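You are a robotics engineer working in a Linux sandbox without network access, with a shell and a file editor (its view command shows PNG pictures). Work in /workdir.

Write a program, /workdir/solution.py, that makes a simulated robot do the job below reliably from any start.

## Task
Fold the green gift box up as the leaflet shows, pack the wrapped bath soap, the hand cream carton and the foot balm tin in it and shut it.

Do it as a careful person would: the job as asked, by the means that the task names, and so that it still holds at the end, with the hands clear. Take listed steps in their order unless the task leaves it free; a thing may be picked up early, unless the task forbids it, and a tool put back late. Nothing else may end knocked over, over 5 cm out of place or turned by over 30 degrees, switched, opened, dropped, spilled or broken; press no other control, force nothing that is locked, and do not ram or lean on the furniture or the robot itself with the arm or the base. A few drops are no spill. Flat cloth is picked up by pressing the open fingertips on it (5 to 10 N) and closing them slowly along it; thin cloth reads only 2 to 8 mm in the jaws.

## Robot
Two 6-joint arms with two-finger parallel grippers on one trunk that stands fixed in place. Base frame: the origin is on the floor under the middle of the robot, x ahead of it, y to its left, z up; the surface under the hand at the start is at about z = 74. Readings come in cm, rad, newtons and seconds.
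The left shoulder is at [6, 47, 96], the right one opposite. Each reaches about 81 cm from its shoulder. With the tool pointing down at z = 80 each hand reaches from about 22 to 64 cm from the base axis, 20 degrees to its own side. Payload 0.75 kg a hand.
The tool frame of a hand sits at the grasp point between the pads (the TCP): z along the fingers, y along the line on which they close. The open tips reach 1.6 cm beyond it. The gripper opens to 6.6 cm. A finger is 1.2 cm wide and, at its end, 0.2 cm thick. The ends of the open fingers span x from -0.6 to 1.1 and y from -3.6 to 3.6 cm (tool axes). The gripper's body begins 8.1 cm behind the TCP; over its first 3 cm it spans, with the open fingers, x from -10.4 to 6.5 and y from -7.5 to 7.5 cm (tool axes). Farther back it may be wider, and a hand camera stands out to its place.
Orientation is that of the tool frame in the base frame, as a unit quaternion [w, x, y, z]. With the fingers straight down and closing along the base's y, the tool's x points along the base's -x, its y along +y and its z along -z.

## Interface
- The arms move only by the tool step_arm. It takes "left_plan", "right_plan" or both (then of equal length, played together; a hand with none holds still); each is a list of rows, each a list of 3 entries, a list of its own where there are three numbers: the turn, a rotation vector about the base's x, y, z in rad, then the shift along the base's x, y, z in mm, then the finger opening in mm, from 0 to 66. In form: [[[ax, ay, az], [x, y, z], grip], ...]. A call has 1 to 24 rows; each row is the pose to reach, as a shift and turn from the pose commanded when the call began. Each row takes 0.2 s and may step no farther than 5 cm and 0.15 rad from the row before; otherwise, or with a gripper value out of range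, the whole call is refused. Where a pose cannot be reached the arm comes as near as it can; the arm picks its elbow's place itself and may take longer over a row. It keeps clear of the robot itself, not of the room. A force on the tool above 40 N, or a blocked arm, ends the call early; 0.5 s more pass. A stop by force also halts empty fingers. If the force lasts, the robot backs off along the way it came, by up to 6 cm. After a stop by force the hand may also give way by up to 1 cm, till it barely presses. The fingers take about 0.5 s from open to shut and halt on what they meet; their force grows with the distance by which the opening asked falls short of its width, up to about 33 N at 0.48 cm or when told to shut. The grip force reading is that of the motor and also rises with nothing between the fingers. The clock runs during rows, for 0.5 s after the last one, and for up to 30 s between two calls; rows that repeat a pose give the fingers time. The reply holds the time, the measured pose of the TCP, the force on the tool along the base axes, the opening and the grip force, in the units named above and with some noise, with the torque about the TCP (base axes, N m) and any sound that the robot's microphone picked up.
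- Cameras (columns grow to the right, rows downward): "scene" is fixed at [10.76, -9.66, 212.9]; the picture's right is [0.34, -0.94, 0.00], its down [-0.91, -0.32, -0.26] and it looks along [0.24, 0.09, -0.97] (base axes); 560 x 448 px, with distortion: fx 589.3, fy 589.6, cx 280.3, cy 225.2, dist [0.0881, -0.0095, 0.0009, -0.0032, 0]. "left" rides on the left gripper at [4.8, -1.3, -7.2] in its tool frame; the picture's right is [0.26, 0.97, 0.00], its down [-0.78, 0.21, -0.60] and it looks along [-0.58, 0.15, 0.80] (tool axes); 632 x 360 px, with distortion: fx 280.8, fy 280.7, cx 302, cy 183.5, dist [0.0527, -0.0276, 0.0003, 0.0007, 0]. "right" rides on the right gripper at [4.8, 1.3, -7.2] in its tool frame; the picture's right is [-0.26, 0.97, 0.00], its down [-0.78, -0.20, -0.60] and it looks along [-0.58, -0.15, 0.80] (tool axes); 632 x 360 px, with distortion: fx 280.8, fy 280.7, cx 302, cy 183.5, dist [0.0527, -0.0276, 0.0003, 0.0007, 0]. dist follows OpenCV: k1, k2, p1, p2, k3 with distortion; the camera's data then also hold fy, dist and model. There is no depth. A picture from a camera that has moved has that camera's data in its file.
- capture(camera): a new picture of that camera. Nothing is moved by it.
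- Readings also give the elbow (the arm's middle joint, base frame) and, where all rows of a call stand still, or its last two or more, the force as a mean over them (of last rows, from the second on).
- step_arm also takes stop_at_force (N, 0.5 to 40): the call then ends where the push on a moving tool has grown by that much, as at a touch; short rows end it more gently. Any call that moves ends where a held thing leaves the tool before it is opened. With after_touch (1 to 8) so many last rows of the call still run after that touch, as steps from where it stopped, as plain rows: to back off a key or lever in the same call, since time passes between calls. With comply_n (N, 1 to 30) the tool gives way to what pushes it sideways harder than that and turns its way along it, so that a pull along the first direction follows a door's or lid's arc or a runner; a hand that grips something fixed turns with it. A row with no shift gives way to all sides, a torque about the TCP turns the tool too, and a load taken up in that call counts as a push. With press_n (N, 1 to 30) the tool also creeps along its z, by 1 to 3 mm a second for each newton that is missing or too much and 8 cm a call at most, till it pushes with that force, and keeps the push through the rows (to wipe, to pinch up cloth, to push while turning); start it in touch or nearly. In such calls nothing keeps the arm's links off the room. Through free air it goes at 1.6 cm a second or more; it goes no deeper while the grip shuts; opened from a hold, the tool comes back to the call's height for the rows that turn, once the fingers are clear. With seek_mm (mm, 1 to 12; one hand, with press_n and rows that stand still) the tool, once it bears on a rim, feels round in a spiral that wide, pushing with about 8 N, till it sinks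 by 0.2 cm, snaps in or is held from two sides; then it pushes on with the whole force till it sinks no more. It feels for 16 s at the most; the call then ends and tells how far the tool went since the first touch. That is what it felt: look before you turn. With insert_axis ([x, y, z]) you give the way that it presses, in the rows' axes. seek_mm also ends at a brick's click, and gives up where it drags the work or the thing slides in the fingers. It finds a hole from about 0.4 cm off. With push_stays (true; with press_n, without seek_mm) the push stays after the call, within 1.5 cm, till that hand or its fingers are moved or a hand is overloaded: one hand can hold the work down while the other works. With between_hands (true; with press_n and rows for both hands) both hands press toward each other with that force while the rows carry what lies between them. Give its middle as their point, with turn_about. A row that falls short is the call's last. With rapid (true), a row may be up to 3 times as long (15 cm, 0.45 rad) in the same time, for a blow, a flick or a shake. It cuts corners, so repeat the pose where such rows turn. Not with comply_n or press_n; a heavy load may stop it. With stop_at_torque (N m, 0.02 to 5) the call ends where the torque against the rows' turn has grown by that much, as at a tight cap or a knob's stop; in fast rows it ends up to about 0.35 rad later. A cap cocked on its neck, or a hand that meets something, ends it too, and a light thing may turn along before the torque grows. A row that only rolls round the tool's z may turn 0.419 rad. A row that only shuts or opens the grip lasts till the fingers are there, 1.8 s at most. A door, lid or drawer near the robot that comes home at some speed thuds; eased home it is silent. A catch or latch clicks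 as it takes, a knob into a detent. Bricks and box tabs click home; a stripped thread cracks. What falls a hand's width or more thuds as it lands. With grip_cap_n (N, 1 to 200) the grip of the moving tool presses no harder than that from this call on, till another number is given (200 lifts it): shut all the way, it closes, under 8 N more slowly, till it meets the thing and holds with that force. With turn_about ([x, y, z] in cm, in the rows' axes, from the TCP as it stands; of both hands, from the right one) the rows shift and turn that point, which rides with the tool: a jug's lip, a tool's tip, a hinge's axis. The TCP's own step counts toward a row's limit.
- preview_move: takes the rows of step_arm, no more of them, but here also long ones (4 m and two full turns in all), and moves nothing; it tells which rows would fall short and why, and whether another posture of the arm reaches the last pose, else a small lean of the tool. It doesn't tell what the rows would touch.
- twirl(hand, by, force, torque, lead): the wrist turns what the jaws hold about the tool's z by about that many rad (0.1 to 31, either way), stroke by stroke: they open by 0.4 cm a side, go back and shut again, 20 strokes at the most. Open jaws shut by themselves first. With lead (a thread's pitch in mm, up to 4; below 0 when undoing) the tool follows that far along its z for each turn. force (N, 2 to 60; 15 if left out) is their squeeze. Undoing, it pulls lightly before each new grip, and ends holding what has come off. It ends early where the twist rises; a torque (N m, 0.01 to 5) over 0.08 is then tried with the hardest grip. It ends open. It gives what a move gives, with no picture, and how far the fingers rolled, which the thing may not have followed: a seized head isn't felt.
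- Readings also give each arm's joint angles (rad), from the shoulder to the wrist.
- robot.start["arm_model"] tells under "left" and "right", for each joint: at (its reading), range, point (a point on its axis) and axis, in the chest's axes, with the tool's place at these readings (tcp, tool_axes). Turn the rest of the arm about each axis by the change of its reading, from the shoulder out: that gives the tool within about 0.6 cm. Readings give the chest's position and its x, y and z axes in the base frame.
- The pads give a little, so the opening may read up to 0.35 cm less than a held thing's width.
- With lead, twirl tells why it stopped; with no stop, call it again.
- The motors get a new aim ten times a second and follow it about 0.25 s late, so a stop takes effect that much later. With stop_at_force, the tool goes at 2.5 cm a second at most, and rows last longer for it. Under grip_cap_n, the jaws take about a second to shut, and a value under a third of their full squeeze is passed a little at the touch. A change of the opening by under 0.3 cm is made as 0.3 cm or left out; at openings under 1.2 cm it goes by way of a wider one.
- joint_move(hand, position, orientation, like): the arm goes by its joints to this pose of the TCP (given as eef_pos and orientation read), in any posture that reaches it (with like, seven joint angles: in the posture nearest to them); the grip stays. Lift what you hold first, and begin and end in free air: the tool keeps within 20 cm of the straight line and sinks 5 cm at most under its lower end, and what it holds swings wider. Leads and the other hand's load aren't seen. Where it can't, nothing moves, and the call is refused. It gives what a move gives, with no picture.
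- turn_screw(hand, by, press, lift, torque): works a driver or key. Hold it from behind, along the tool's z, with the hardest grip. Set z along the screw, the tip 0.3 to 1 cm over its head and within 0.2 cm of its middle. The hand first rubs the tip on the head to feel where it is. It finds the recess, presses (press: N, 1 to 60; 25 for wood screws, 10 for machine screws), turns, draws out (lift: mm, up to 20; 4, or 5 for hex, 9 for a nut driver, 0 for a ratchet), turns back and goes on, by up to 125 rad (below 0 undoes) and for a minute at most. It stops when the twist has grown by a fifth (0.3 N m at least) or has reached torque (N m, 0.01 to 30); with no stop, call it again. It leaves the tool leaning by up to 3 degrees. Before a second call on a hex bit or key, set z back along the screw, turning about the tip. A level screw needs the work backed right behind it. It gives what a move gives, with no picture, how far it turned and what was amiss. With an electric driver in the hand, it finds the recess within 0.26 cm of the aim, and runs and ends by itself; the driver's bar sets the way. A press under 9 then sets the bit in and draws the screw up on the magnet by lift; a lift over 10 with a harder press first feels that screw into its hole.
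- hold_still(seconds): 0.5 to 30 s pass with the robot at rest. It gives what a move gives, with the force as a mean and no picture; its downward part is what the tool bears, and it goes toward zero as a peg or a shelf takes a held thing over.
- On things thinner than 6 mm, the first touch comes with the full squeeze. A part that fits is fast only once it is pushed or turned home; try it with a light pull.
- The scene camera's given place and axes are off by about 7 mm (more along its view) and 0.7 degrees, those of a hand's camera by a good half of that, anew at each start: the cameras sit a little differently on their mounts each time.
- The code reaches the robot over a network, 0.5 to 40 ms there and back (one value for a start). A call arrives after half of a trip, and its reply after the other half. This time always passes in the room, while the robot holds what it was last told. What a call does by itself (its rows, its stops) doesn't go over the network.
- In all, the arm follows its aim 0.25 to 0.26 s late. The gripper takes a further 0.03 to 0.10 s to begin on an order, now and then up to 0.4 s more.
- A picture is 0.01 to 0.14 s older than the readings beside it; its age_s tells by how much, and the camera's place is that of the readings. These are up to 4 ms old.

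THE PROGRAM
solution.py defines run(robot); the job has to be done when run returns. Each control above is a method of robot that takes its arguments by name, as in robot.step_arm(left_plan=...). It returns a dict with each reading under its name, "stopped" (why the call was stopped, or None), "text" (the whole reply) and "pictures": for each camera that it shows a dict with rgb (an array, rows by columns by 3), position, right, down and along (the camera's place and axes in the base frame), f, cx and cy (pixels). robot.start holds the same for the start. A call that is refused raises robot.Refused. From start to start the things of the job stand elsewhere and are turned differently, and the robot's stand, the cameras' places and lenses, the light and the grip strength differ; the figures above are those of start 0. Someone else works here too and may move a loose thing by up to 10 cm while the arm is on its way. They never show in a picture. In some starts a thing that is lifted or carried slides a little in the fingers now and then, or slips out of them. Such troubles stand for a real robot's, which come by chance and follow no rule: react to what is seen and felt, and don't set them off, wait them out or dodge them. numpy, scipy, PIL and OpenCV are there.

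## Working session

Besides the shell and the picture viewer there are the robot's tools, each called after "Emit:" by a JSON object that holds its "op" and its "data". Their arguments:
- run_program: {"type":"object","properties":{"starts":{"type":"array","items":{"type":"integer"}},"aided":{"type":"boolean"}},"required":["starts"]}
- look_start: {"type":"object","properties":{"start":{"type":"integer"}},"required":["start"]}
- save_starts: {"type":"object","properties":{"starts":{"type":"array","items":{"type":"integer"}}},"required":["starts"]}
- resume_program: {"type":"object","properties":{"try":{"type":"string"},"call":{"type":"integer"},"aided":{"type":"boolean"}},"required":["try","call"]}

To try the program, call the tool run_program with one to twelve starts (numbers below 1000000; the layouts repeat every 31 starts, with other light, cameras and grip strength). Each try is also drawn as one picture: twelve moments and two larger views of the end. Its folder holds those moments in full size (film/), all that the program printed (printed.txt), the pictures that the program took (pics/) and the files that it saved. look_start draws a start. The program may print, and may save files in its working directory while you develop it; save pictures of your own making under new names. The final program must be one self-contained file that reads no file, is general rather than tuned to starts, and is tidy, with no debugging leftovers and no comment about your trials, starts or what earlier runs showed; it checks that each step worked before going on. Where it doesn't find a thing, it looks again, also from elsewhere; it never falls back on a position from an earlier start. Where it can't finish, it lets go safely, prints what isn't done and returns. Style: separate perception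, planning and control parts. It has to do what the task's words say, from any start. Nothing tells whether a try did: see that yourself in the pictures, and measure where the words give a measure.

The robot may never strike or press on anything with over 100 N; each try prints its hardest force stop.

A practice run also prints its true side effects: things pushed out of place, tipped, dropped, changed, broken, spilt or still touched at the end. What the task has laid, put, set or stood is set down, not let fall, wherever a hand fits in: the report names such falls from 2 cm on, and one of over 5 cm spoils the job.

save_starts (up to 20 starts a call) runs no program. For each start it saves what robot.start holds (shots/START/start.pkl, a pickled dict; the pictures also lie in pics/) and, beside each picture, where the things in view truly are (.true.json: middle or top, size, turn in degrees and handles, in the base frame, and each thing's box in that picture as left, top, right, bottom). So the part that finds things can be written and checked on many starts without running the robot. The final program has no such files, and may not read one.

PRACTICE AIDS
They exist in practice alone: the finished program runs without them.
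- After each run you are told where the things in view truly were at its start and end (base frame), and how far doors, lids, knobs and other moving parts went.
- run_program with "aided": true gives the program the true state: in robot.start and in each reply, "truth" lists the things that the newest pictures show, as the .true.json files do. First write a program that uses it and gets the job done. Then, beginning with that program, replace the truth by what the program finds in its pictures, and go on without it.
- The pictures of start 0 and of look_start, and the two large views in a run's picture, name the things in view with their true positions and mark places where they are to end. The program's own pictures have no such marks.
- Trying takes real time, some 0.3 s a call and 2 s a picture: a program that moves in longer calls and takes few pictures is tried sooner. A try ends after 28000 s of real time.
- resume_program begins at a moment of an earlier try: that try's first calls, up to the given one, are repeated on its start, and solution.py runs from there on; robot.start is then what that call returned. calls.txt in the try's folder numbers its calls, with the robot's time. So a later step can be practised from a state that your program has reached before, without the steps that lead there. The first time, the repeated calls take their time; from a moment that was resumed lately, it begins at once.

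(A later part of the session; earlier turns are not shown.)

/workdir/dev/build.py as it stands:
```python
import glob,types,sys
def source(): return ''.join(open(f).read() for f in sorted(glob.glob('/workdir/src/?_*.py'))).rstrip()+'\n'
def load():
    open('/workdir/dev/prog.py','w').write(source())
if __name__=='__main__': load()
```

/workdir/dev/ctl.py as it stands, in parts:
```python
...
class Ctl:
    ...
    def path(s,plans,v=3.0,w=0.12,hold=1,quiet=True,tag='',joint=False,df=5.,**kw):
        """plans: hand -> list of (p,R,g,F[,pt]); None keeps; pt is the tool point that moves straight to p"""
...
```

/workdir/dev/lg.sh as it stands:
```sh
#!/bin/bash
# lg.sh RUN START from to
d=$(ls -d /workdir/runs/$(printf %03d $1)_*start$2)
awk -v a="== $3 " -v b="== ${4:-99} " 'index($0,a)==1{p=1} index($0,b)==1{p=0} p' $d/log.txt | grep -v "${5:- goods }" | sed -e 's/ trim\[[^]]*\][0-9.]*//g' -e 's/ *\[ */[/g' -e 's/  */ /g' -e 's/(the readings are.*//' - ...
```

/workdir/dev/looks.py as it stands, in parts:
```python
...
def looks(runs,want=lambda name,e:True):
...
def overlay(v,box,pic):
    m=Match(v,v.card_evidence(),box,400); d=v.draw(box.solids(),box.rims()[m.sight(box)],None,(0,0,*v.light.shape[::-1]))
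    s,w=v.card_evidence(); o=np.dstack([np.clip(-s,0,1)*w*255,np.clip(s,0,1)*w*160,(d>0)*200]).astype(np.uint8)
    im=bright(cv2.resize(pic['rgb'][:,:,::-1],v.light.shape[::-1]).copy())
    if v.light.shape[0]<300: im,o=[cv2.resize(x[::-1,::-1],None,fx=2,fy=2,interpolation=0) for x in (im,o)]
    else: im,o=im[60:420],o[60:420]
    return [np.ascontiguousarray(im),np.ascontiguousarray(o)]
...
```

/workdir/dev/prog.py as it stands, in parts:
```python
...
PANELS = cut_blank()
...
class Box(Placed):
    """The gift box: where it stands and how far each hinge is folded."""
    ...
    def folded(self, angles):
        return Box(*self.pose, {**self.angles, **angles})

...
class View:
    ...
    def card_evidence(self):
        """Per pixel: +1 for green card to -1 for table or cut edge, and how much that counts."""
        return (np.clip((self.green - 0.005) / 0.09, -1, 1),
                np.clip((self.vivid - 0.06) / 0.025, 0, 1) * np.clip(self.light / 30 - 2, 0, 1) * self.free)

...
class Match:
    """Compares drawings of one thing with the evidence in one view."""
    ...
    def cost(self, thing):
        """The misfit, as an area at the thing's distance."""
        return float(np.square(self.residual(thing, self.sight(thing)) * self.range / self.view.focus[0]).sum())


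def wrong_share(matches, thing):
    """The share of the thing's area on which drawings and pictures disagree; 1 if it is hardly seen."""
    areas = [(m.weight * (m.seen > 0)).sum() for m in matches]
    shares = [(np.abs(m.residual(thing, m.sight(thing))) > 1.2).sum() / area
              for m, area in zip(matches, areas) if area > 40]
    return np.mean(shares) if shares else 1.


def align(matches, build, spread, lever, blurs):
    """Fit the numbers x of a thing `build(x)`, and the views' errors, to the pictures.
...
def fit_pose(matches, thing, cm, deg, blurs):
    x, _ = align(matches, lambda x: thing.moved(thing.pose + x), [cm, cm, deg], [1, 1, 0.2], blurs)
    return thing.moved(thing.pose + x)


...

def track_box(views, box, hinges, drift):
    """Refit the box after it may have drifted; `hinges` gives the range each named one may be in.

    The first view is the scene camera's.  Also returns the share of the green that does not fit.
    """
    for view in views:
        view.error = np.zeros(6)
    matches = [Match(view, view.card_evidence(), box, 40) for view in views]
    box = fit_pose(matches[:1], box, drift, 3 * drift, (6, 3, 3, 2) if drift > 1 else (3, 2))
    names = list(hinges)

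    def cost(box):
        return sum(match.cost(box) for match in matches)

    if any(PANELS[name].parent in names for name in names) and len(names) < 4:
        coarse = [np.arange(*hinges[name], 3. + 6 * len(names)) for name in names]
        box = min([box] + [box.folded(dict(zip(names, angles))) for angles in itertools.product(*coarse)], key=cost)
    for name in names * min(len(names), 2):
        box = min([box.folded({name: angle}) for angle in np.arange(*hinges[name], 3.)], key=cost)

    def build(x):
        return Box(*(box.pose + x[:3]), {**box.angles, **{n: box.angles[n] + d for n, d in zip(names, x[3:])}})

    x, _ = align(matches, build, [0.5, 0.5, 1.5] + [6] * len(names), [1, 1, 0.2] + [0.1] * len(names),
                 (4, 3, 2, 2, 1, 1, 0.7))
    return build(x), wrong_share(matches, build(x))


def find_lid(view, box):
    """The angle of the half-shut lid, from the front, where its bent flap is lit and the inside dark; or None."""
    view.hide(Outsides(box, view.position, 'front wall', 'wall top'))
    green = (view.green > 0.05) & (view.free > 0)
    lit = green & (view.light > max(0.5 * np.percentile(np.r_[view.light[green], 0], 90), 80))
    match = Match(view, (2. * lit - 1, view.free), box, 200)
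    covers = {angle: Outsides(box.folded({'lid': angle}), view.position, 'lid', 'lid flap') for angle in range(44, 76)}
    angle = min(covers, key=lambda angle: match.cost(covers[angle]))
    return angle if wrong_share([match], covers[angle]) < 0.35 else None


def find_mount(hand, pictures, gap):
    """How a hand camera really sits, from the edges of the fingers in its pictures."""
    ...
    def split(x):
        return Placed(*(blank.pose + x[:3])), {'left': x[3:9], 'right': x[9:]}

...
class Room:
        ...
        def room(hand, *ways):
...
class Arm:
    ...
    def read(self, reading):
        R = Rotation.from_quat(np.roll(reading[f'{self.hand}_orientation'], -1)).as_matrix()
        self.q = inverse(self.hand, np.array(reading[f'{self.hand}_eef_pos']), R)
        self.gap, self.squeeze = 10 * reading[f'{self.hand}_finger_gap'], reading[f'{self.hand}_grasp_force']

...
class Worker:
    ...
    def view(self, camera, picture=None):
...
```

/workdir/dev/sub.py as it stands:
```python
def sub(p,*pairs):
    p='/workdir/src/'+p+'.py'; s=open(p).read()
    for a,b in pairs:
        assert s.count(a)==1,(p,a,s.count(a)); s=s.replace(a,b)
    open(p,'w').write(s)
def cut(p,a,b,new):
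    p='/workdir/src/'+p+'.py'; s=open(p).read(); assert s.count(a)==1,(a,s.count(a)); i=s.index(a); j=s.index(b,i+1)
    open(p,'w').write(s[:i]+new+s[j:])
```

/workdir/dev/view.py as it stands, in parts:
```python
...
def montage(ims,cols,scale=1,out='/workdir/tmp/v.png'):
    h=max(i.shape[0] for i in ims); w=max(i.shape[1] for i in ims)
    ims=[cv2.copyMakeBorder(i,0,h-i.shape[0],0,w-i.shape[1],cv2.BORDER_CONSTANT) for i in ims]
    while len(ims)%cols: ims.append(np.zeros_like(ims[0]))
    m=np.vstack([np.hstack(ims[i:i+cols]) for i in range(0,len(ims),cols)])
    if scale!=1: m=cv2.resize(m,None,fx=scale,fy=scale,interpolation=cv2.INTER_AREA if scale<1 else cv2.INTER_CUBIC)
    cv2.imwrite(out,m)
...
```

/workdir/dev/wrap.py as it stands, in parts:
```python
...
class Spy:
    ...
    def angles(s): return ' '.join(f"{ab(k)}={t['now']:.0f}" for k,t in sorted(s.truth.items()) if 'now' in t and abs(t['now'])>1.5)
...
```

View /workdir/tmp/v.png

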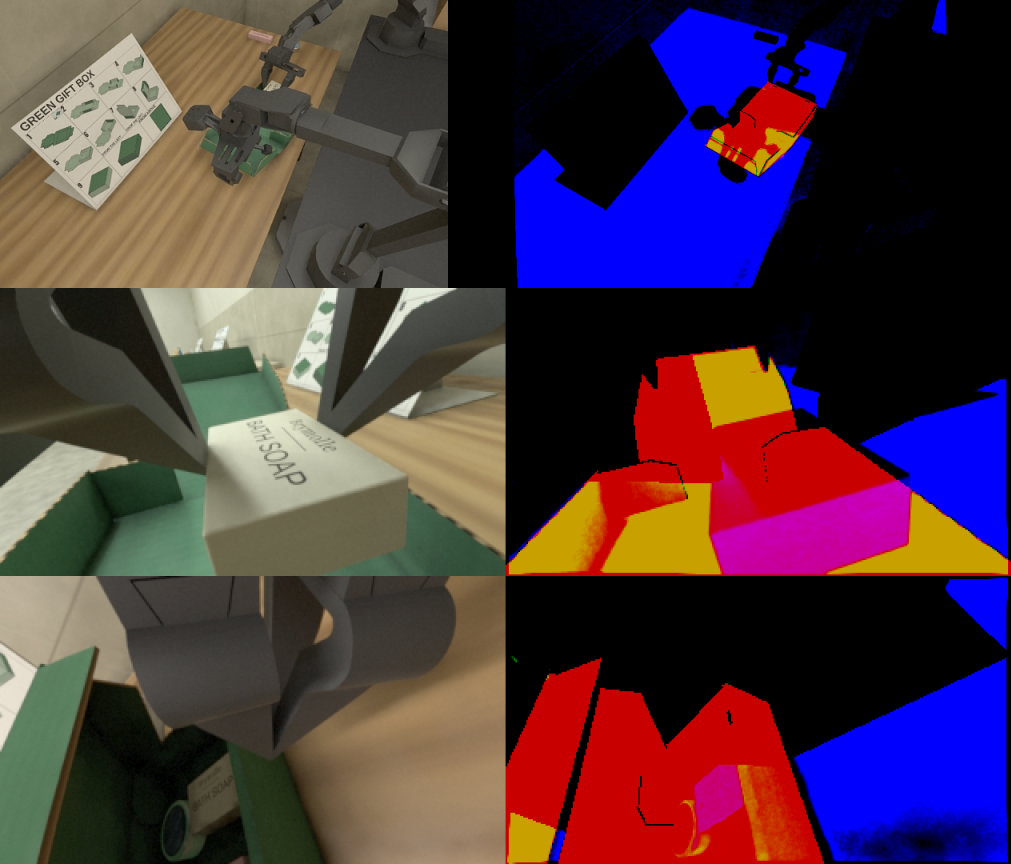

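```bash
cd /workdir; sed -n '/^class Placed/,$p' src/b_model.py; sed -n '/^class Transfer/,/^class Room/p' src/d_plan.py
```

```text
class Placed:
    """Something that stands on the table at x, y, turned by yaw."""

    def __init__(self, x, y, yaw):
        self.pose = np.array([x, y, yaw], float)
        self.origin, self.R = np.array([x, y, TABLE]), turn(UP, yaw)

    def to_base(self, points):
        return self.origin + np.asarray(points, float) @ self.R.T

    def to_local(self, points):
        return (points - self.origin) @ self.R

    def at(self, x, y, z=0.):
        return self.to_base([x, y, z])


class Box(Placed):
    """The gift box: where it stands and how far each hinge is folded."""

    def __init__(self, x=0., y=0., yaw=0., angles=None):
        super().__init__(x, y, yaw)
        self.angles = {**dict.fromkeys(PANELS, 0.), **(angles or {})}
        self.frames = {'floor': (self.R, self.at(0, 0, CARD / 2))}
        for name, panel in list(PANELS.items())[1:]:
            R, t = self.frames[panel.parent]
            fold = turn((panel.outward[1], -panel.outward[0], 0), self.angles[name])
            self.frames[name] = (R @ fold, t + R @ (panel.crease - fold @ panel.crease))

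    def moved(self, pose):
        return Box(*pose, self.angles)

    def folded(self, angles):
        return Box(*self.pose, {**self.angles, **angles})

    def on(self, name, points):
        """Where points of a panel, given as on the flat blank, now are."""
        R, t = self.frames[name]
        return t + np.asarray(points, float) @ R.T

    def cloud(self):
        """Points spread over all panels."""
        points = []
        for name, panel in PANELS.items():
            ring = np.vstack([np.linspace(a, b, int(norm(b - a) / 2.5) + 1, endpoint=False)
                              for a, b in zip(panel.outline, np.roll(panel.outline, -1, 0))])
            middle = ring.mean(0)
            shares = np.linspace(1, 0, int(np.ptp(ring, axis=0)[:2].min() / 5) + 1, endpoint=False)
            points += [self.on(name, middle + (ring - middle) * share) for share in shares]
        return np.vstack(points)

    def solids(self):
        """Convex pieces for drawing, each as its two faces."""
        return [self.on(name, [panel.outline - UP * CARD / 2, panel.outline + UP * CARD / 2])
                for name, panel in PANELS.items()]

    def rims(self):
        return np.concatenate([self.on(name, rim) for name, rim in RIMS.items()])

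    def rims_in_sight(self, eye):
        """Which cut edges face this point with no panel in between."""
        rims = self.rims()
        out = np.cross(rims[:, 1] - rims[:, 0], rims[:, 3] - rims[:, 0])
        spots = rims.mean(1) + 0.05 * out / norm(out)[:, None]
        seen = ((eye - spots) * out).sum(1) > 0
        for name, panel in PANELS.items():
            R, t = self.frames[name]
            a, b = (spots - t) @ R, (eye - t) @ R
            share = a[:, 2] / (a[:, 2] - b[2] + 1e-9)
            hit = a + share[:, None] * (b - a)
            inward = np.cross(UP, np.roll(panel.outline, -1, 0) - panel.outline)
            inside = (hit @ inward.T > (panel.outline * inward).sum(1) - 0.1 * norm(inward)).all(1)
            seen &= ~(inside & (share > 0) & (share < 1) & (np.abs(a[:, 2]) > CARD / 2))
        return seen


class Outsides:
    """Those of some panels of a box that turn their outside to an eye, to be drawn by themselves."""

    def __init__(self, box, eye, *names):
        self.pieces = [solid for solid, (name, (R, t)) in zip(box.solids(), box.frames.items())
                       if name in names and (eye - t) @ R[:, 2] < 0]

    def solids(self):
        return self.pieces


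GOOD_HEIGHT = 2.2
GOOD_SIZES = {'soap': (7.5, 4.8), 'tin': (5.4, 5.4), 'carton': (10., 2.8)}


class Good(Placed):
    """One of the things to pack; its length lies along its own x, and below the height `shade` it looks dark."""

    def __init__(self, name, x, y, yaw, shade=0.):
        super().__init__(x, y, yaw)
        self.name, self.shade, (self.length, self.width) = name, shade, GOOD_SIZES[name]

    def moved(self, pose):
        return Good(self.name, *pose, self.shade)

    def ring(self, z, scale=1.):
        if self.name == 'tin':
            shape = np.c_[cos(np.arange(0, 360, 20)), sin(np.arange(0, 360, 20))]
        else:
            shape = np.array([(1, -1), (1, -0.5), (1, 0), (1, 1), (0.5, 1), (0, 1), (-0.5, 1)], float)
            shape = np.vstack([shape, -shape])
        return self.to_base(np.c_[shape * (self.length, self.width) * scale / 2, np.full(len(shape), z)])

    def cloud(self):
        return np.vstack([self.ring(GOOD_HEIGHT), self.at(0, 0, GOOD_HEIGHT)])

    def gap_to(self, other):
        """How far another good's outline keeps off this one's; below zero they overlap."""
        spots = self.to_local(other.ring(0))[:, :2]
        if self.name == 'tin':
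            return norm(spots).min() - self.width / 2
        return (np.abs(spots) - np.array([self.length, self.width]) / 2).max(1).min()

    def solids(self):
        """What shows the good's colour; of the tin that is only its label."""
        if self.name == 'tin':
            return [np.array([self.ring(GOOD_HEIGHT, 0.87)] * 2)]
        return [np.array([self.ring(self.shade), self.ring(GOOD_HEIGHT)])]


class Leaflet(Placed):
    """The leaflet on its stand; the origin is the middle of its foot, its own x points behind it."""
    WIDTH, HEIGHT, DEPTH, SLOPE = 42., 26.5, 19.3, 0.47

    def moved(self, pose):
        return Leaflet(*pose)

    def solids(self):
        sheet = self.to_base([(z * self.SLOPE, side * self.WIDTH / 2, z)
                              for side, z in ((-1, 0), (1, 0), (1, self.HEIGHT), (-1, self.HEIGHT))])
        return [np.array([sheet, sheet])]

    def distance(self, points):
        x, y, z = np.moveaxis(self.to_local(points), -1, 0)
        front = (z * self.SLOPE - x) / np.hypot(1, self.SLOPE)
        return np.max([front, x - self.DEPTH, np.abs(y) - self.WIDTH / 2, z - self.HEIGHT], axis=0)


class Transfer:
    """Takes a good across its width and sets it down as `target`, on the table or in a box.

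    Into a box it is lowered a little too far back and then brought forward, so that it lands on nothing.
    """

    def __init__(self, good, target, box, hand, sign, slant):
        self.good, self.target, self.box, self.hand, self.style = good, target, box, hand, (hand, sign, slant)
        self.pick, self.place = (
            Way(g.at(0.6 * sin(slant), 0, z + 0.6 + 0.3 * abs(sin(slant))),
                tool_axes(lean(g.R[:, 0], slant), sign * g.R[:, 1]), min(10 * good.width + spare, 66), None, TIPS)
            for g, z, spare in ((good, 0, 20), (target, CARD if box else 0, 10)))
        self.entry = self.place.shifted(1.1 * box.R[:, 1] if box else ZERO)
        self.lookout, self.review = (way.shifted(way.R @ (2.5, 0, -9 - 0.07 * slant))._replace(gap=66)
                                     for way in (self.pick, self.place))
        self.load = (good.ring(GOOD_HEIGHT / 2, 0.8) - self.pick.tcp()) @ self.pick.R

    def again(self, good, target):
        """The same style for slightly different poses."""
        def like(new, old):
            return new.moved((*new.pose[:2], old.pose[2] + wrap(new.pose[2] - old.pose[2], 180)))

        good = good.moved((*good.pose[:2], self.good.pose[2])) if good.name == 'tin' else like(good, self.good)
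        return Transfer(good, like(target, self.target), self.box, *self.style)


GRID = np.stack(np.meshgrid(np.arange(26, 58, 1.5), np.arange(-16, 32, 2.)), -1).reshape(-1, 2)
HANDY, MIDDLE = np.array([[44., -28., TABLE], [40., -15., TABLE]])
PACKING = {'soap': (2.6, -2.9), 'carton': (-3.8, -0.4), 'tin': (2.1, 4.8)}
PARKING = {hand: Way(np.array([33., -42 * MIRROR[hand], 101]), DOWN, 66) for hand in HANDS}


class Room:
```

```bash
cd /workdir; cat > tmp/h1.py <<'EOF'
import sys; sys.path.insert(0,'/workdir/dev')
from looks import *
ims=[]
for name,e,job,hands,T in looks(['128_374'],lambda n,e:e['n'] in (316,334)):
    views=[job.view(c) for c in ('scene',*hands)]
    box=job.box
    M=[Match(v,v.card_evidence(),box,40) for v in views]
    box=fit_pose(M[:1],box,0.8,2.4,(3,2))
    A=np.arange(-30,125,9.)
    print(A)
    for m in M: c=np.array([m.cost(box.folded({'left front ear':a})) for a in A]); print(c.min(),c-c.min())
    for a in (-5,90):
        b,w=track_box(views,box.folded({'left front ear':a}),{'left front ear':(a,a+1)},0.8); print(a,b.angles['left front ear'],[round(m.cost(b),2) for m in M],[v.error for v in views])
    for v,c in zip(views,('scene',*hands)): ims+=overlay(v,b,job.hands.robot.pics[c])
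ims=[cv2.resize(x[60:240,240:520],None,fx=2,fy=2,interpolation=0) if x.shape[1]==560 else x for x in ims]
montage(ims[:4],2,1)
EOF
python3 tmp/h1.py
```

```text
[-30. -21. -12.  -3.   6.  15.  24.  33.  42.  51.  60.  69.  78.  87.  96. 105. 114. 123.]
9.55163338123781 [0.9 0.2 0.  2.2 6.  6.2 6.3 6.2 6.  6.2 6.  5.9 5.7 5.5 5.6 5.9 6.6 6.6]
31.87350715258831 [ 7.6  7.5  6.   0.  10.2 18.9 19.2 19.6 18.8 19.2 18.9 18.6 19.3 17.7  4.8  7.5 13.3 17.6]
-5 -6.075398947753273 [9.92, 14.8] [array([0., 0., 0., 0., 0., 0.]), array([ 0.4, -0.3, -0.2,  0. , -0. ,  0. ])]
90 90.02968447115576 [12.92, 5.68] [array([0., 0., 0., 0., 0., 0.]), array([ 0.2, -0.3, -0.2,  0. , -0. ,  0. ])]
[-30. -21. -12.  -3.   6.  15.  24.  33.  42.  51.  60.  69.  78.  87.  96. 105. 114. 123.]
11.068081527115952 [0.5 0.  0.  1.2 4.5 4.8 4.7 4.8 4.8 4.5 4.5 4.3 4.2 3.9 4.  4.4 4.7 5. ]
-5 -6.190166688372384 [11.45] [array([0., 0., 0., 0., 0., 0.])]
90 90.65040099036305 [14.82] [array([0., 0., 0., 0., 0., 0.])]
```

View /workdir/tmp/v.png

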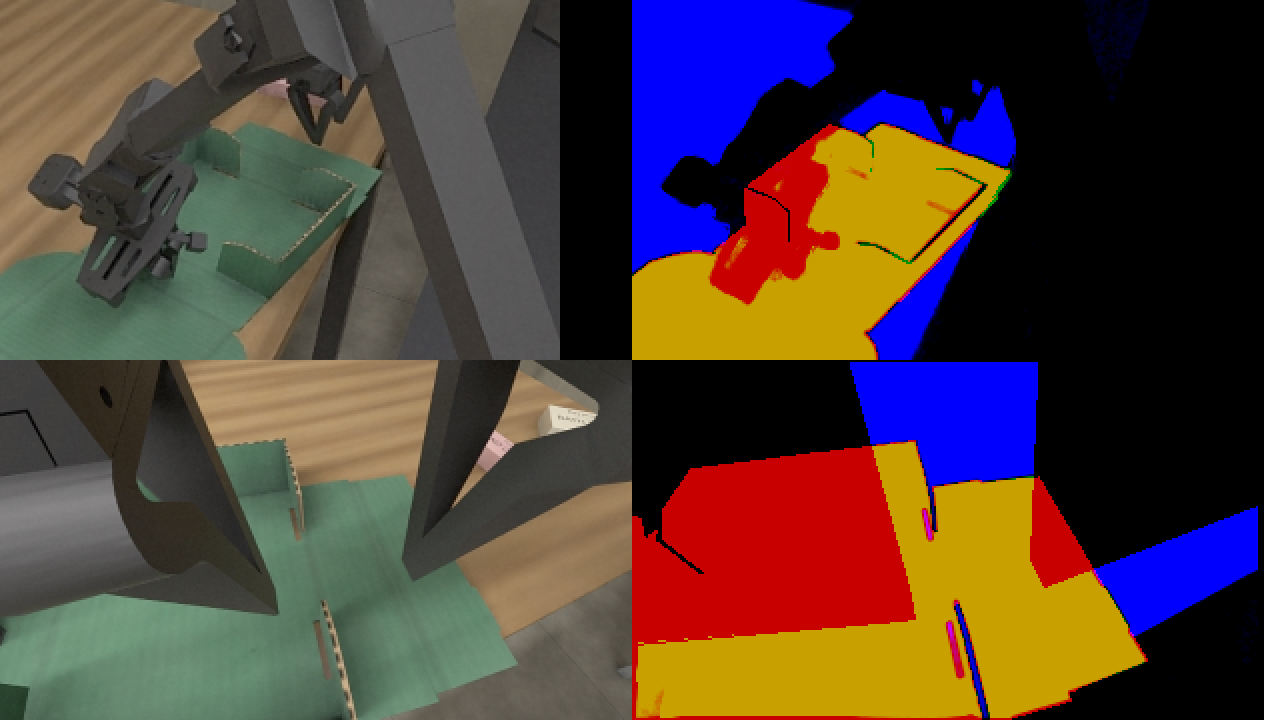

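```bash
cd /workdir; cp dev/prog.py tmp/prog_old.py; cat > tmp/e2.py <<'EOF'
import sys; sys.path.insert(0,'dev')
from sub import *
cut('c_see',"def track_box(","def find_lid(",'''def track_box(views, box, hinges, drift):
    """Refit the box after it may have drifted; `hinges` gives the range each named one may be in.

    The first view is the scene camera's.  Also returns the share of the green that does not fit.
    """
    def cost(box):
        return sum(match.cost(box) for match in matches)

    def scanned(box):
        if any(PANELS[name].parent in names for name in names) and len(names) < 4:
            coarse = itertools.product(*[np.arange(*hinges[name], 3. + 6 * len(names)) for name in names])
            box = min([box] + [box.folded(dict(zip(names, angles))) for angles in coarse], key=cost)
        for name in names * min(len(names), 2):
            box = min([box.folded({name: angle}) for angle in np.arange(*hinges[name], 3.)], key=cost)
        return box

    def fitted(box):
        def build(x):
            return Box(*(box.pose + x[:3]), {**box.angles, **{n: box.angles[n] + d for n, d in zip(names, x[3:])}})

        set_errors(np.zeros((len(views), 6)))
        x, _ = align(matches, build, [0.5, 0.5, 1.5] + [6] * len(names), [1, 1, 0.2] + [0.1] * len(names),
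                     (4, 3, 2, 2, 1, 1, 0.7))
        return cost(build(x)), build(x), [view.error for view in views]

    def set_errors(errors):
        for view, error in zip(views, errors):
            view.error = error

    set_errors(np.zeros((len(views), 6)))
    matches, names = [Match(view, view.card_evidence(), box, 40) for view in views], list(hinges)
    box = fit_pose(matches[:1], box, drift, 3 * drift, (6, 3, 3, 2) if drift > 1 else (3, 2))
    guesses, fits = [scanned(box), box], []
    for guess in guesses:
        if not any(all(abs(guess.angles[name] - fit[1].angles[name]) < 7 for name in names) for fit in fits):
            fits.append(fitted(guess))
        _, box, errors = min(fits, key=lambda fit: fit[0])
        set_errors(errors)
        if guess is guesses[1] and len(views) > 1 and len(guesses) < 3:
            guesses.append(scanned(box))
    return box, wrong_share(matches, box)


''')
EOF
python3 tmp/e2.py; python3 dev/build.py
cat > dev/htest.py <<'EOF'
import sys,time,collections; sys.path.insert(0,'/workdir/dev')
from looks import *
import importlib.util
rng=np.random.default_rng(0); out={}
def want(n,e):
    if not e['hinges']: return False
    t=e['tag']; k=list(e['hinges'])[0]
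    return hash((e['n'],int(n[-3:])))%100 < (12 if t=='bend' else 45 if t=='approach' else 60)
t0=time.time()
for name,e,job,hands,T in looks(sys.argv[2:],want):
    h=dict(e['hinges']); k=list(h)[0]
    if e['tag']=='fold_ear': job.room.box=job.box.folded({k:90})
    views=[job.view(c) for c in ('scene',*hands)]
    exec(open('/workdir/tmp/variant.py').read())
    b,w=track_box(views,job.box,h,e['drift'])
    out[name,e['n']]=(e['tag'],{k:(b.angles[k],T.angles[k]) for k in h},b.pose-T.pose)
pickle.dump(out,open(f'/workdir/tmp/ht_{sys.argv[1]}.pkl','wb')); print(len(out),time.time()-t0)
EOF
cat > dev/hcmp.py <<'EOF'
import sys,pickle,glob,re,collections,numpy as np
def ab(k): return ''.join(w[0] for w in k.split())
def load(t):
    o={}
    for f in glob.glob(f'/workdir/tmp/ht_{t}[0-9].pkl'): o.update(pickle.load(open(f,'rb')))
    return o
R=[load(t) for t in sys.argv[1:]]; old={}
for name,n in R[0]:
    L=open(f'/workdir/runs/{name[:4]}start{name[4:]}/log.txt').read()
    l=[x for x in L.split('\n') if x.startswith(f'  #{n} {R[0][name,n][0]} ')][0]
    old[name,n]=dict((k,int(a)) for k,a in re.findall(r'(\w+)=(-?\d+)/',l))
E=collections.defaultdict(list)
for key,(tag,A,_) in R[0].items():
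    for k,(a,t) in A.items():
        kk='ear' if 'ear' in k else 'side' if 'side' in k else 'wing' if 'wing' in k else k
        E[tag,kk].append([old[key][ab(k)]-t]+[r[key][1][k][0]-t for r in R])
for k,v in sorted(E.items()):
    v=np.abs(v); print(k,len(v),'p80',np.percentile(v,80,axis=0).round(1),'>12',(v>12).sum(0),'>30',(v>30).sum(0))
EOF
echo "pass" > tmp/variant.py
(OMP_NUM_THREADS=1 python3 dev/htest.py B0 128 &  OMP_NUM_THREADS=1 python3 dev/htest.py B1 124 121_349 121_356; wait); python3 dev/hcmp.py B
```

```text
134 162.37466740608215
137 171.33963322639465
('approach', 'back wall') 39 p80 [11.9  4.3] >12 [8 0] >30 [0 0]
('approach', 'ear') 81 p80 [5. 4.] >12 [9 8] >30 [8 8]
('approach', 'front wall') 14 p80 [3.3 4.8] >12 [0 0] >30 [0 0]
('approach', 'inner wall') 14 p80 [20.8 19.9] >12 [4 5] >30 [1 1]
('approach', 'lid') 39 p80 [17.   5.4] >12 [11  2] >30 [0 0]
('approach', 'lid flap') 7 p80 [1.6 1.8] >12 [0 0] >30 [0 0]
('approach', 'side') 21 p80 [3.8 3.5] >12 [1 0] >30 [0 0]
('approach', 'wall top') 14 p80 [24.6 23.1] >12 [5 4] >30 [3 3]
('approach', 'wing') 23 p80 [4.9 5. ] >12 [0 0] >30 [0 0]
('bend', 'ear') 50 p80 [3.7 3.6] >12 [4 3] >30 [1 1]
('bend', 'lid flap') 1 p80 [0.2 0.3] >12 [0 0] >30 [0 0]
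('bend', 'side') 25 p80 [2.5 2.4] >12 [1 0] >30 [0 0]
('bend', 'wing') 22 p80 [4.8 4.7] >12 [0 0] >30 [0 0]
('fold_ear', 'ear') 36 p80 [0.6 0.6] >12 [0 0] >30 [0 0]
('fold_ear', 'side') 36 p80 [1.6 1.7] >12 [0 0] >30 [0 0]
('persist', 'back wall') 9 p80 [6.8 7. ] >12 [1 1] >30 [0 0]
('persist', 'ear') 20 p80 [26.1 26.3] >12 [4 4] >30 [4 4]
('persist', 'front wall') 11 p80 [5.3 5.6] >12 [0 0] >30 [0 0]
('persist', 'inner wall') 11 p80 [34.8 35.3] >12 [10 10] >30 [3 3]
('persist', 'lid') 9 p80 [8.2 8.3] >12 [1 1] >30 [0 0]
('persist', 'side') 10 p80 [3.  2.7] >12 [0 0] >30 [0 0]
('persist', 'wall top') 11 p80 [45.6 45.7] >12 [8 8] >30 [8 8]
('persist', 'wing') 10 p80 [20.2 91.8] >12 [5 5] >30 [0 5]
```

```bash
cd /workdir; dev/lg.sh 128 365 9 12 | grep -v "^ plan"; dev/lg.sh 128 377 8 12 | grep -v "^ plan" | head -70; sed -n '/^class Bend/,/^class Ear/p' src/d_plan.py; sed -n '/^def lookouts/,$p' src/d_plan.py
```

```text
== 9 #429 fold the right lid wing[447s] fw=90 iw=93 lbe=89 lfe=90 ls=89 rbe=88 rfe=90 rs=89 wt=86
 #435 approach l[38.8 -6.4 9.8] e[-0.4 0.6 0.3] rlw=1/0 w0.000
 stroke 156 22(1.8 0.2 g62/15) 14(1.6 0.3 g43/0)
 #446 bend l[38.4 -6.1 9.7] e[-0.4 0.6 0.3] rlw=1/0 w0.001
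 stroke 156 22(1.7 0.3 g61/15) 16(1.4 0.4 g42/0)
 #457 bend l[38.2 -5.8 9.5] e[-0.5 0.6 0.3] rlw=0/0 w0.001
 stroke 156 19(1.4 0.4 g59/14) 14(1.1 0.6 g41/0)
 #468 bend l[38. -5.5 9.4] e[-0.5 0.6 0.3] rlw=1/0 w0.000
 stroke 156 23(1.8 0.2 g63/16) 13(1.5 0.4 g43/0)
 #479 bend l[38.1 -5.2 9.8] e[-0.4 0.6 0.3] rlw=0/0 w0.001
 stroke 156 19(1.6 0.5 g60/15) 12(1.4 0.6 g43/0)
 #489 bend l[37.9 -4.5 10.3] e[-0.4 0.6 0.3] rlw=1/0 w0.000
 stroke 156 23(1.4 0.2 g60/15) 18(1.2 0.3 g41/0)
 #499 bend l[38. -4.4 10.4] e[-0.4 0.6 0.4] rlw=2/2 w0.001
 stroke 156 25(1.5 0.3 g61/15) 15(0.9 0.5 g40/0)
 #509 bend l[38. -4.2 10.6] e[-0.4 0.6 0.2] rlw=10/11 w0.000
 !522['stopped in row 8 (left hand): force at 40 N 
 stroke 156 21(1.3 0.4 g56/15)
Trying again: a move was stopped: stopped in row 8 (left hand): force at 40 N 
 #527 persist[37.8 -4.3 11.6] e[-0.5 0.6 0.2] rlw=14/14 w0.000
 #531 approach l[37.9 -4.3 11.5] e[-0.4 0.6 0.2] rlw=14/14 w0.000
 stroke 156 24(1.8 0.5 g60/13) 18(0.8 0.9 g40/3)
 #543 bend l[37.5 -4.3 13.3] e[-0.4 0.6 0. ] rlw=31/32 w0.000
 stroke 156 26(2.1 0.1 g52/4) 19(2.0 0.3 g32/0)
 #554 bend l[37.3 -4.2 13.4] e[-0.5 0.6 0.2] rlw=49/53 w0.001
 stroke 156 29(3.1 0.4 g52/2) 24(2.8 0.6 g15/0)
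 #564 bend l[37.2 -4.1 13.3] e[-0.5 0.6 0.3] rlw=81/84 w0.000
 stroke 156 30(3.4 0.1 g38/10) 25(3.1 0.3 g13/0)
 #575 bend l[37.3 -4.2 13.2] e[-0.4 0.6 0.2] rlw=89/91 w0.000
== 10 #575 fold the left lid wing[624s] fw=90 iw=94 lbe=88 lfe=90 ls=89 rbe=88 rfe=90 rlw=91 rs=89 wt=86
 move Carry ('left side', 'right', 1, -4, 0)[37.3 -4.2 13.2] ->[44. 2. 10.]
 #580 approach r[37.3 -4.3 13.1] e[-0.4 0.5 0.2] w0.001
 #589 move_box r[43.8 1.8 10.4] e[-0.4 0.5 0.4] w0.001
 #594 approach l[43.9 1.9 10.5] e[-0.3 0.6 0.5] llw=-2/1 w0.001
 stroke 156 22(1.1 0.2 g57/11) 18(0.6 0.4 g41/0)
 #605 bend l[43.7 1.9 10.5] e[-0.4 0.7 0.4] llw=7/11 w0.000
 stroke 156 18(1.3 0.2 g56/13) 21(0.0 0.4 g40/10)
 #616 bend l[43.6 1.8 10.5] e[-0.3 0.6 0.2] llw=27/30 w0.000
 stroke 156 22(1.9 0.3 g53/6) 18(1.3 0.5 g32/0)
 #627 bend l[43.5 1.8 9.9] e[-0.4 0.7 0.4] llw=51/52 w0.000
 stroke 156 20(3.1 0.2 g52/2) 23(3.0 0.4 g16/0)
 #637 bend l[43.4 1.9 9.7] e[-0.4 0.8 0.2] llw=81/82 w0.000
 stroke 156 18(3.1 0.2 g36/3) 22(2.8 0.3 g12/0)
 #649 bend l[43. 1.9 9.8] e[-0.4 0.8 0.1] llw=89/90 w0.000
== 11 #649 fold the lid flap[709s] fw=90 iw=94 lbe=88 lfe=90 llw=90 ls=89 rbe=87 rfe=90 rlw=91 rs=89 wt=86
 #653 approach l[43. 1.9 9.6] e[-0.4 0.8 -0.1] lf=-1/1 w0.000
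 stroke 130 21(0.8 0.2 g55/8) 18(-0.2 0.6 g41/6)
 #664 bend l[43. 2.6 10.4] e[-0.5 1.3 0.7] lf=51/23 w0.045
 stroke 130 23(3.2 0.5 g59/13) 21(3.1 0.7 g26/0)
 #676 bend l[43.1 1.9 9.8] e[-0.4 0.6 0.1] lf=65/64 w0.001
== 8 #298 roll the front wall over the ears[332s] lbe=88 lfe=90 ls=84 rbe=88 rfe=89 rs=84
 #320 approach l[39.7 -1.7 -0. ] e[0.2 -0.1 -0.3] w0.000
 #329 approach r[39.7 -1.7 -0.1] e[0.2 -0.1 -0.3] fw=3/0 wt=4/0 iw=-7/-0 w0.002
 #351 approach r[39.7 -1.7 -0.3] e[0.3 -0.1 -0.1] fw=31/30 wt=-2/31 iw=45/11 w0.000
 #366 approach l[38.8 -0.4 1. ] e[0.4 -0.1 -0.3] w0.001
 !373['heard: click, click']
 !374['stopped in row 2 (right hand): force at 40 N 
Trying again: a move was stopped: stopped in row 2 (right hand): force at 40 N 
 #384 persist[38.8 -0.6 0.9] e[0.4 -0.2 -0.1] fw=91/90 wt=81/84 iw=107/95 w0.000
 #386 fold_front r[38.8 -0.5 0.9] e[0.4 -0.1 -0.1] w0.000
== 9 #386 fold the right lid wing[416s] fw=90 iw=95 lbe=88 lfe=90 ls=89 rbe=88 rfe=90 rs=89 wt=84
 #390 approach l[38.8 -0.5 0.9] e[0.4 -0.1 0. ] rlw=5/0 w0.000
 stroke 156 26(1.6 0.3 g60/13) 20(1.4 0.3 g39/0)
 #401 bend l[38.7 -0.4 0.9] e[0.3 -0.1 -0.1] rlw=9/3 w0.000
 stroke 156 23(1.6 0.3 g59/16) 13(1.0 0.4 g38/0)
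 #411 bend l[38.3 -0.3 2.6] e[0.3 -0.2 -0.2] rlw=10/15 w0.000
 stroke 156 28(1.8 0.3 g59/13) 15(1.5 0.4 g40/4)
 #421 bend l[37.8 -0.2 5. ] e[0.4 -0.1 -0.1] rlw=27/33 w0.000
 stroke 156 28(2.2 0.5 g54/5) 21(2.4 0.5 g34/0)
 #431 bend l[37.5 -0. 5.3] e[0.3 -0.1 -0.1] rlw=48/54 w0.000
 stroke 156 25(3.0 0.4 g52/0) 18(3.1 0.6 g15/0)
 #443 bend l[36.6 0.2 4.4] e[0.4 -0.1 0. ] rlw=81/84 w0.000
 stroke 156 26(3.4 0.4 g37/11) 19(3.7 0.5 g12/0)
 #454 bend l[35.6 0.3 3.9] e[0.4 -0.1 0.1] rlw=90/92 w0.000
== 10 #454 fold the left lid wing[500s] fw=90 iw=96 lbe=88 lfe=90 ls=89 rbe=88 rfe=90 rlw=92 rs=89 wt=84
 move Carry ('right side', 'right', 1, 0, 20)[35.6 0.3 3.9] ->[36.5 0. -10. ]
 #459 approach r[35.6 0.3 3.9] e[0.4 -0.1 -0. ] w0.000
 #468 move_box r[36.4 -0.2 -9.1] e[0.4 -0.1 0. ] w0.000
 #473 approach l[36.3 -0.1 -9.2] e[0.3 -0. -0. ] llw=-1/0 w0.000
 !480['stopped in row 4 (left hand): force at 41 N 
 stroke 156
Trying again: a move was stopped: stopped in row 4 (left hand): force at 41 N 
 #485 persist[36.2 -0.1 -9. ] e[0.3 -0.1 -0.1] llw=-4/0 w0.000
 #489 approach l[36.2 -0.1 -9. ] e[0.3 -0.1 -0.1] llw=-3/0 w0.000
 stroke 156 30(1.6 0.4 g61/14) 15(0.8 0.6 g40/0)
 #500 bend l[36.1 -0.1 -9.1] e[0.3 -0.1 -0.1] llw=9/16 w0.000
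 stroke 156 27(1.4 0.5 g56/13) 24(0.2 0.7 g39/6)
 #511 bend l[36.1 -0.1 -9.6] e[0.3 -0.1 -0.1] llw=32/34 w0.000
 stroke 156 19(2.0 0.6 g53/5) 24(1.7 0.7 g10/0)
 #523 bend l[35.7 0.1 -9.3] e[0.3 -0. -0.2] llw=83/83 w0.000
 stroke 156 24(3.5 0.5 g37/7) 27(3.3 0.6 g12/0)
 #532 bend l[35.7 -0. -9.4] e[0.4 -0. -0.2] llw=89/90 w0.000
== 11 #532 fold the lid flap[571s] fw=90 iw=96 lbe=88 lfe=90 llw=90 ls=89 rbe=88 rfe=90 rlw=92 rs=89 wt=84
 #536 approach l[35.7 -0. -9.3] e[0.4 -0. -0.1] lf=-3/0 w0.000
 !544['stopped in row 12 (left hand): force at 40 N 
 stroke 130 29(1.3 0.3 g58/13)
Trying again: a move was stopped: stopped in row 12 (left hand): force at 40 N 
 #549 persist[35.7 -0.4 -9.3] e[0.4 0. -0.1] lf=2/17 w0.000
 #553 approach l[35.7 -0.4 -9.2] e[0.4 -0. -0.1] lf=22/17 w0.000
 stroke 130 24(1.8 0.2 g60/13) 20(0.6 0.4 g39/5)
 #564 bend l[35.6 -0.9 -9.2] e[0.3 -0. -0.2] lf=37/35 w0.000
 stroke 130 21(2.3 0.4 g53/4) 20(2.1 0.5 g17/0)
 #576 bend l[35.5 -0.6 -9. ] e[0.3 -0. -0.2] lf=74/73 w0.000
class Bend(Plan):
    """Bends a panel up: the inner finger pins the card by the crease, the outer one lifts the edge."""
    STYLES, PUSH = (HANDS, (1, -1), (0, -3, 3)), 22
    TILT = 48

    def lay_out(self, name, hand, sign, along):
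        panel = PANELS[name]
        self.name, self.sign, self.out = name, sign, self.box.R @ panel.outward
        self.width = ((panel.outline - panel.crease) @ panel.outward).max()
        along *= 0.5 if 'wing' in name else 1
        self.crease = self.box.to_base(panel.crease + along * np.cross(UP, panel.outward) + CARD * UP)
        self.liking, raised = -0.1 * abs(along), self.box.folded({name: 45})
        self.lifted = np.vstack([raised.on(n, p.outline) for n, p in PANELS.items() if name in (n, p.parent)])
        near, far = self.crease - 0.8 * self.out, self.crease - 3.6 * self.out
        return hand, [self.way(near + 8 * UP, 0, 66), self.way(near, -2, 66),
                      self.way(near, self.TILT, 58), self.way(far, self.TILT, 12)]

    def way(self, tip, tilt, gap, force=None, opening=None):
        """The inner fingertip at `tip`, with the fingers truly `opening` apart."""
        return Way(tip, tool_axes(lean(self.out, tilt), self.sign * self.out), gap, force,
                   fingertip(-self.sign, gap if opening is None else opening))


class Ear(Plan):
def lookouts(room, hand, target):
    """Poses from which a hand's camera sees a point, with its joints at varied angles."""
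    m, towards = MIRROR[hand], (target - SHOULDER[hand]) * FLAT
    heading, ways = np.degrees(np.arctan2(towards[1], towards[0])), []
    for yaw, roll, pitch, height in ((0, 0, 10, 30), (50, -25, 0, 25), (-50, 25, 0, 25), (-80 * m, -20 * m, -10, 23),
                                     (20 * m, 20 * m, -20, 28), (-30 * m, 0, -30, 23)):
        R = turn(UP, heading) @ turn(Y, pitch) @ turn(X, roll) @ turn(UP, yaw) @ DOWN
        sight = R @ unit([-0.33, 0, 0.94])
        ideal = target + sight * height / sight[2] - R @ MOUNTS[hand][0]
        spots = ideal + np.array(list(itertools.product(range(-24, 25, 3), range(-24, 25, 3), (0, 4))))
        ease = room.ease(hand, spots, np.broadcast_to(R, (len(spots), 3, 3)), 66)
        ways.append(Way(spots[np.argmax(10 * np.minimum(ease, 4) - norm(spots - ideal))], R, 66))
    return ways
```

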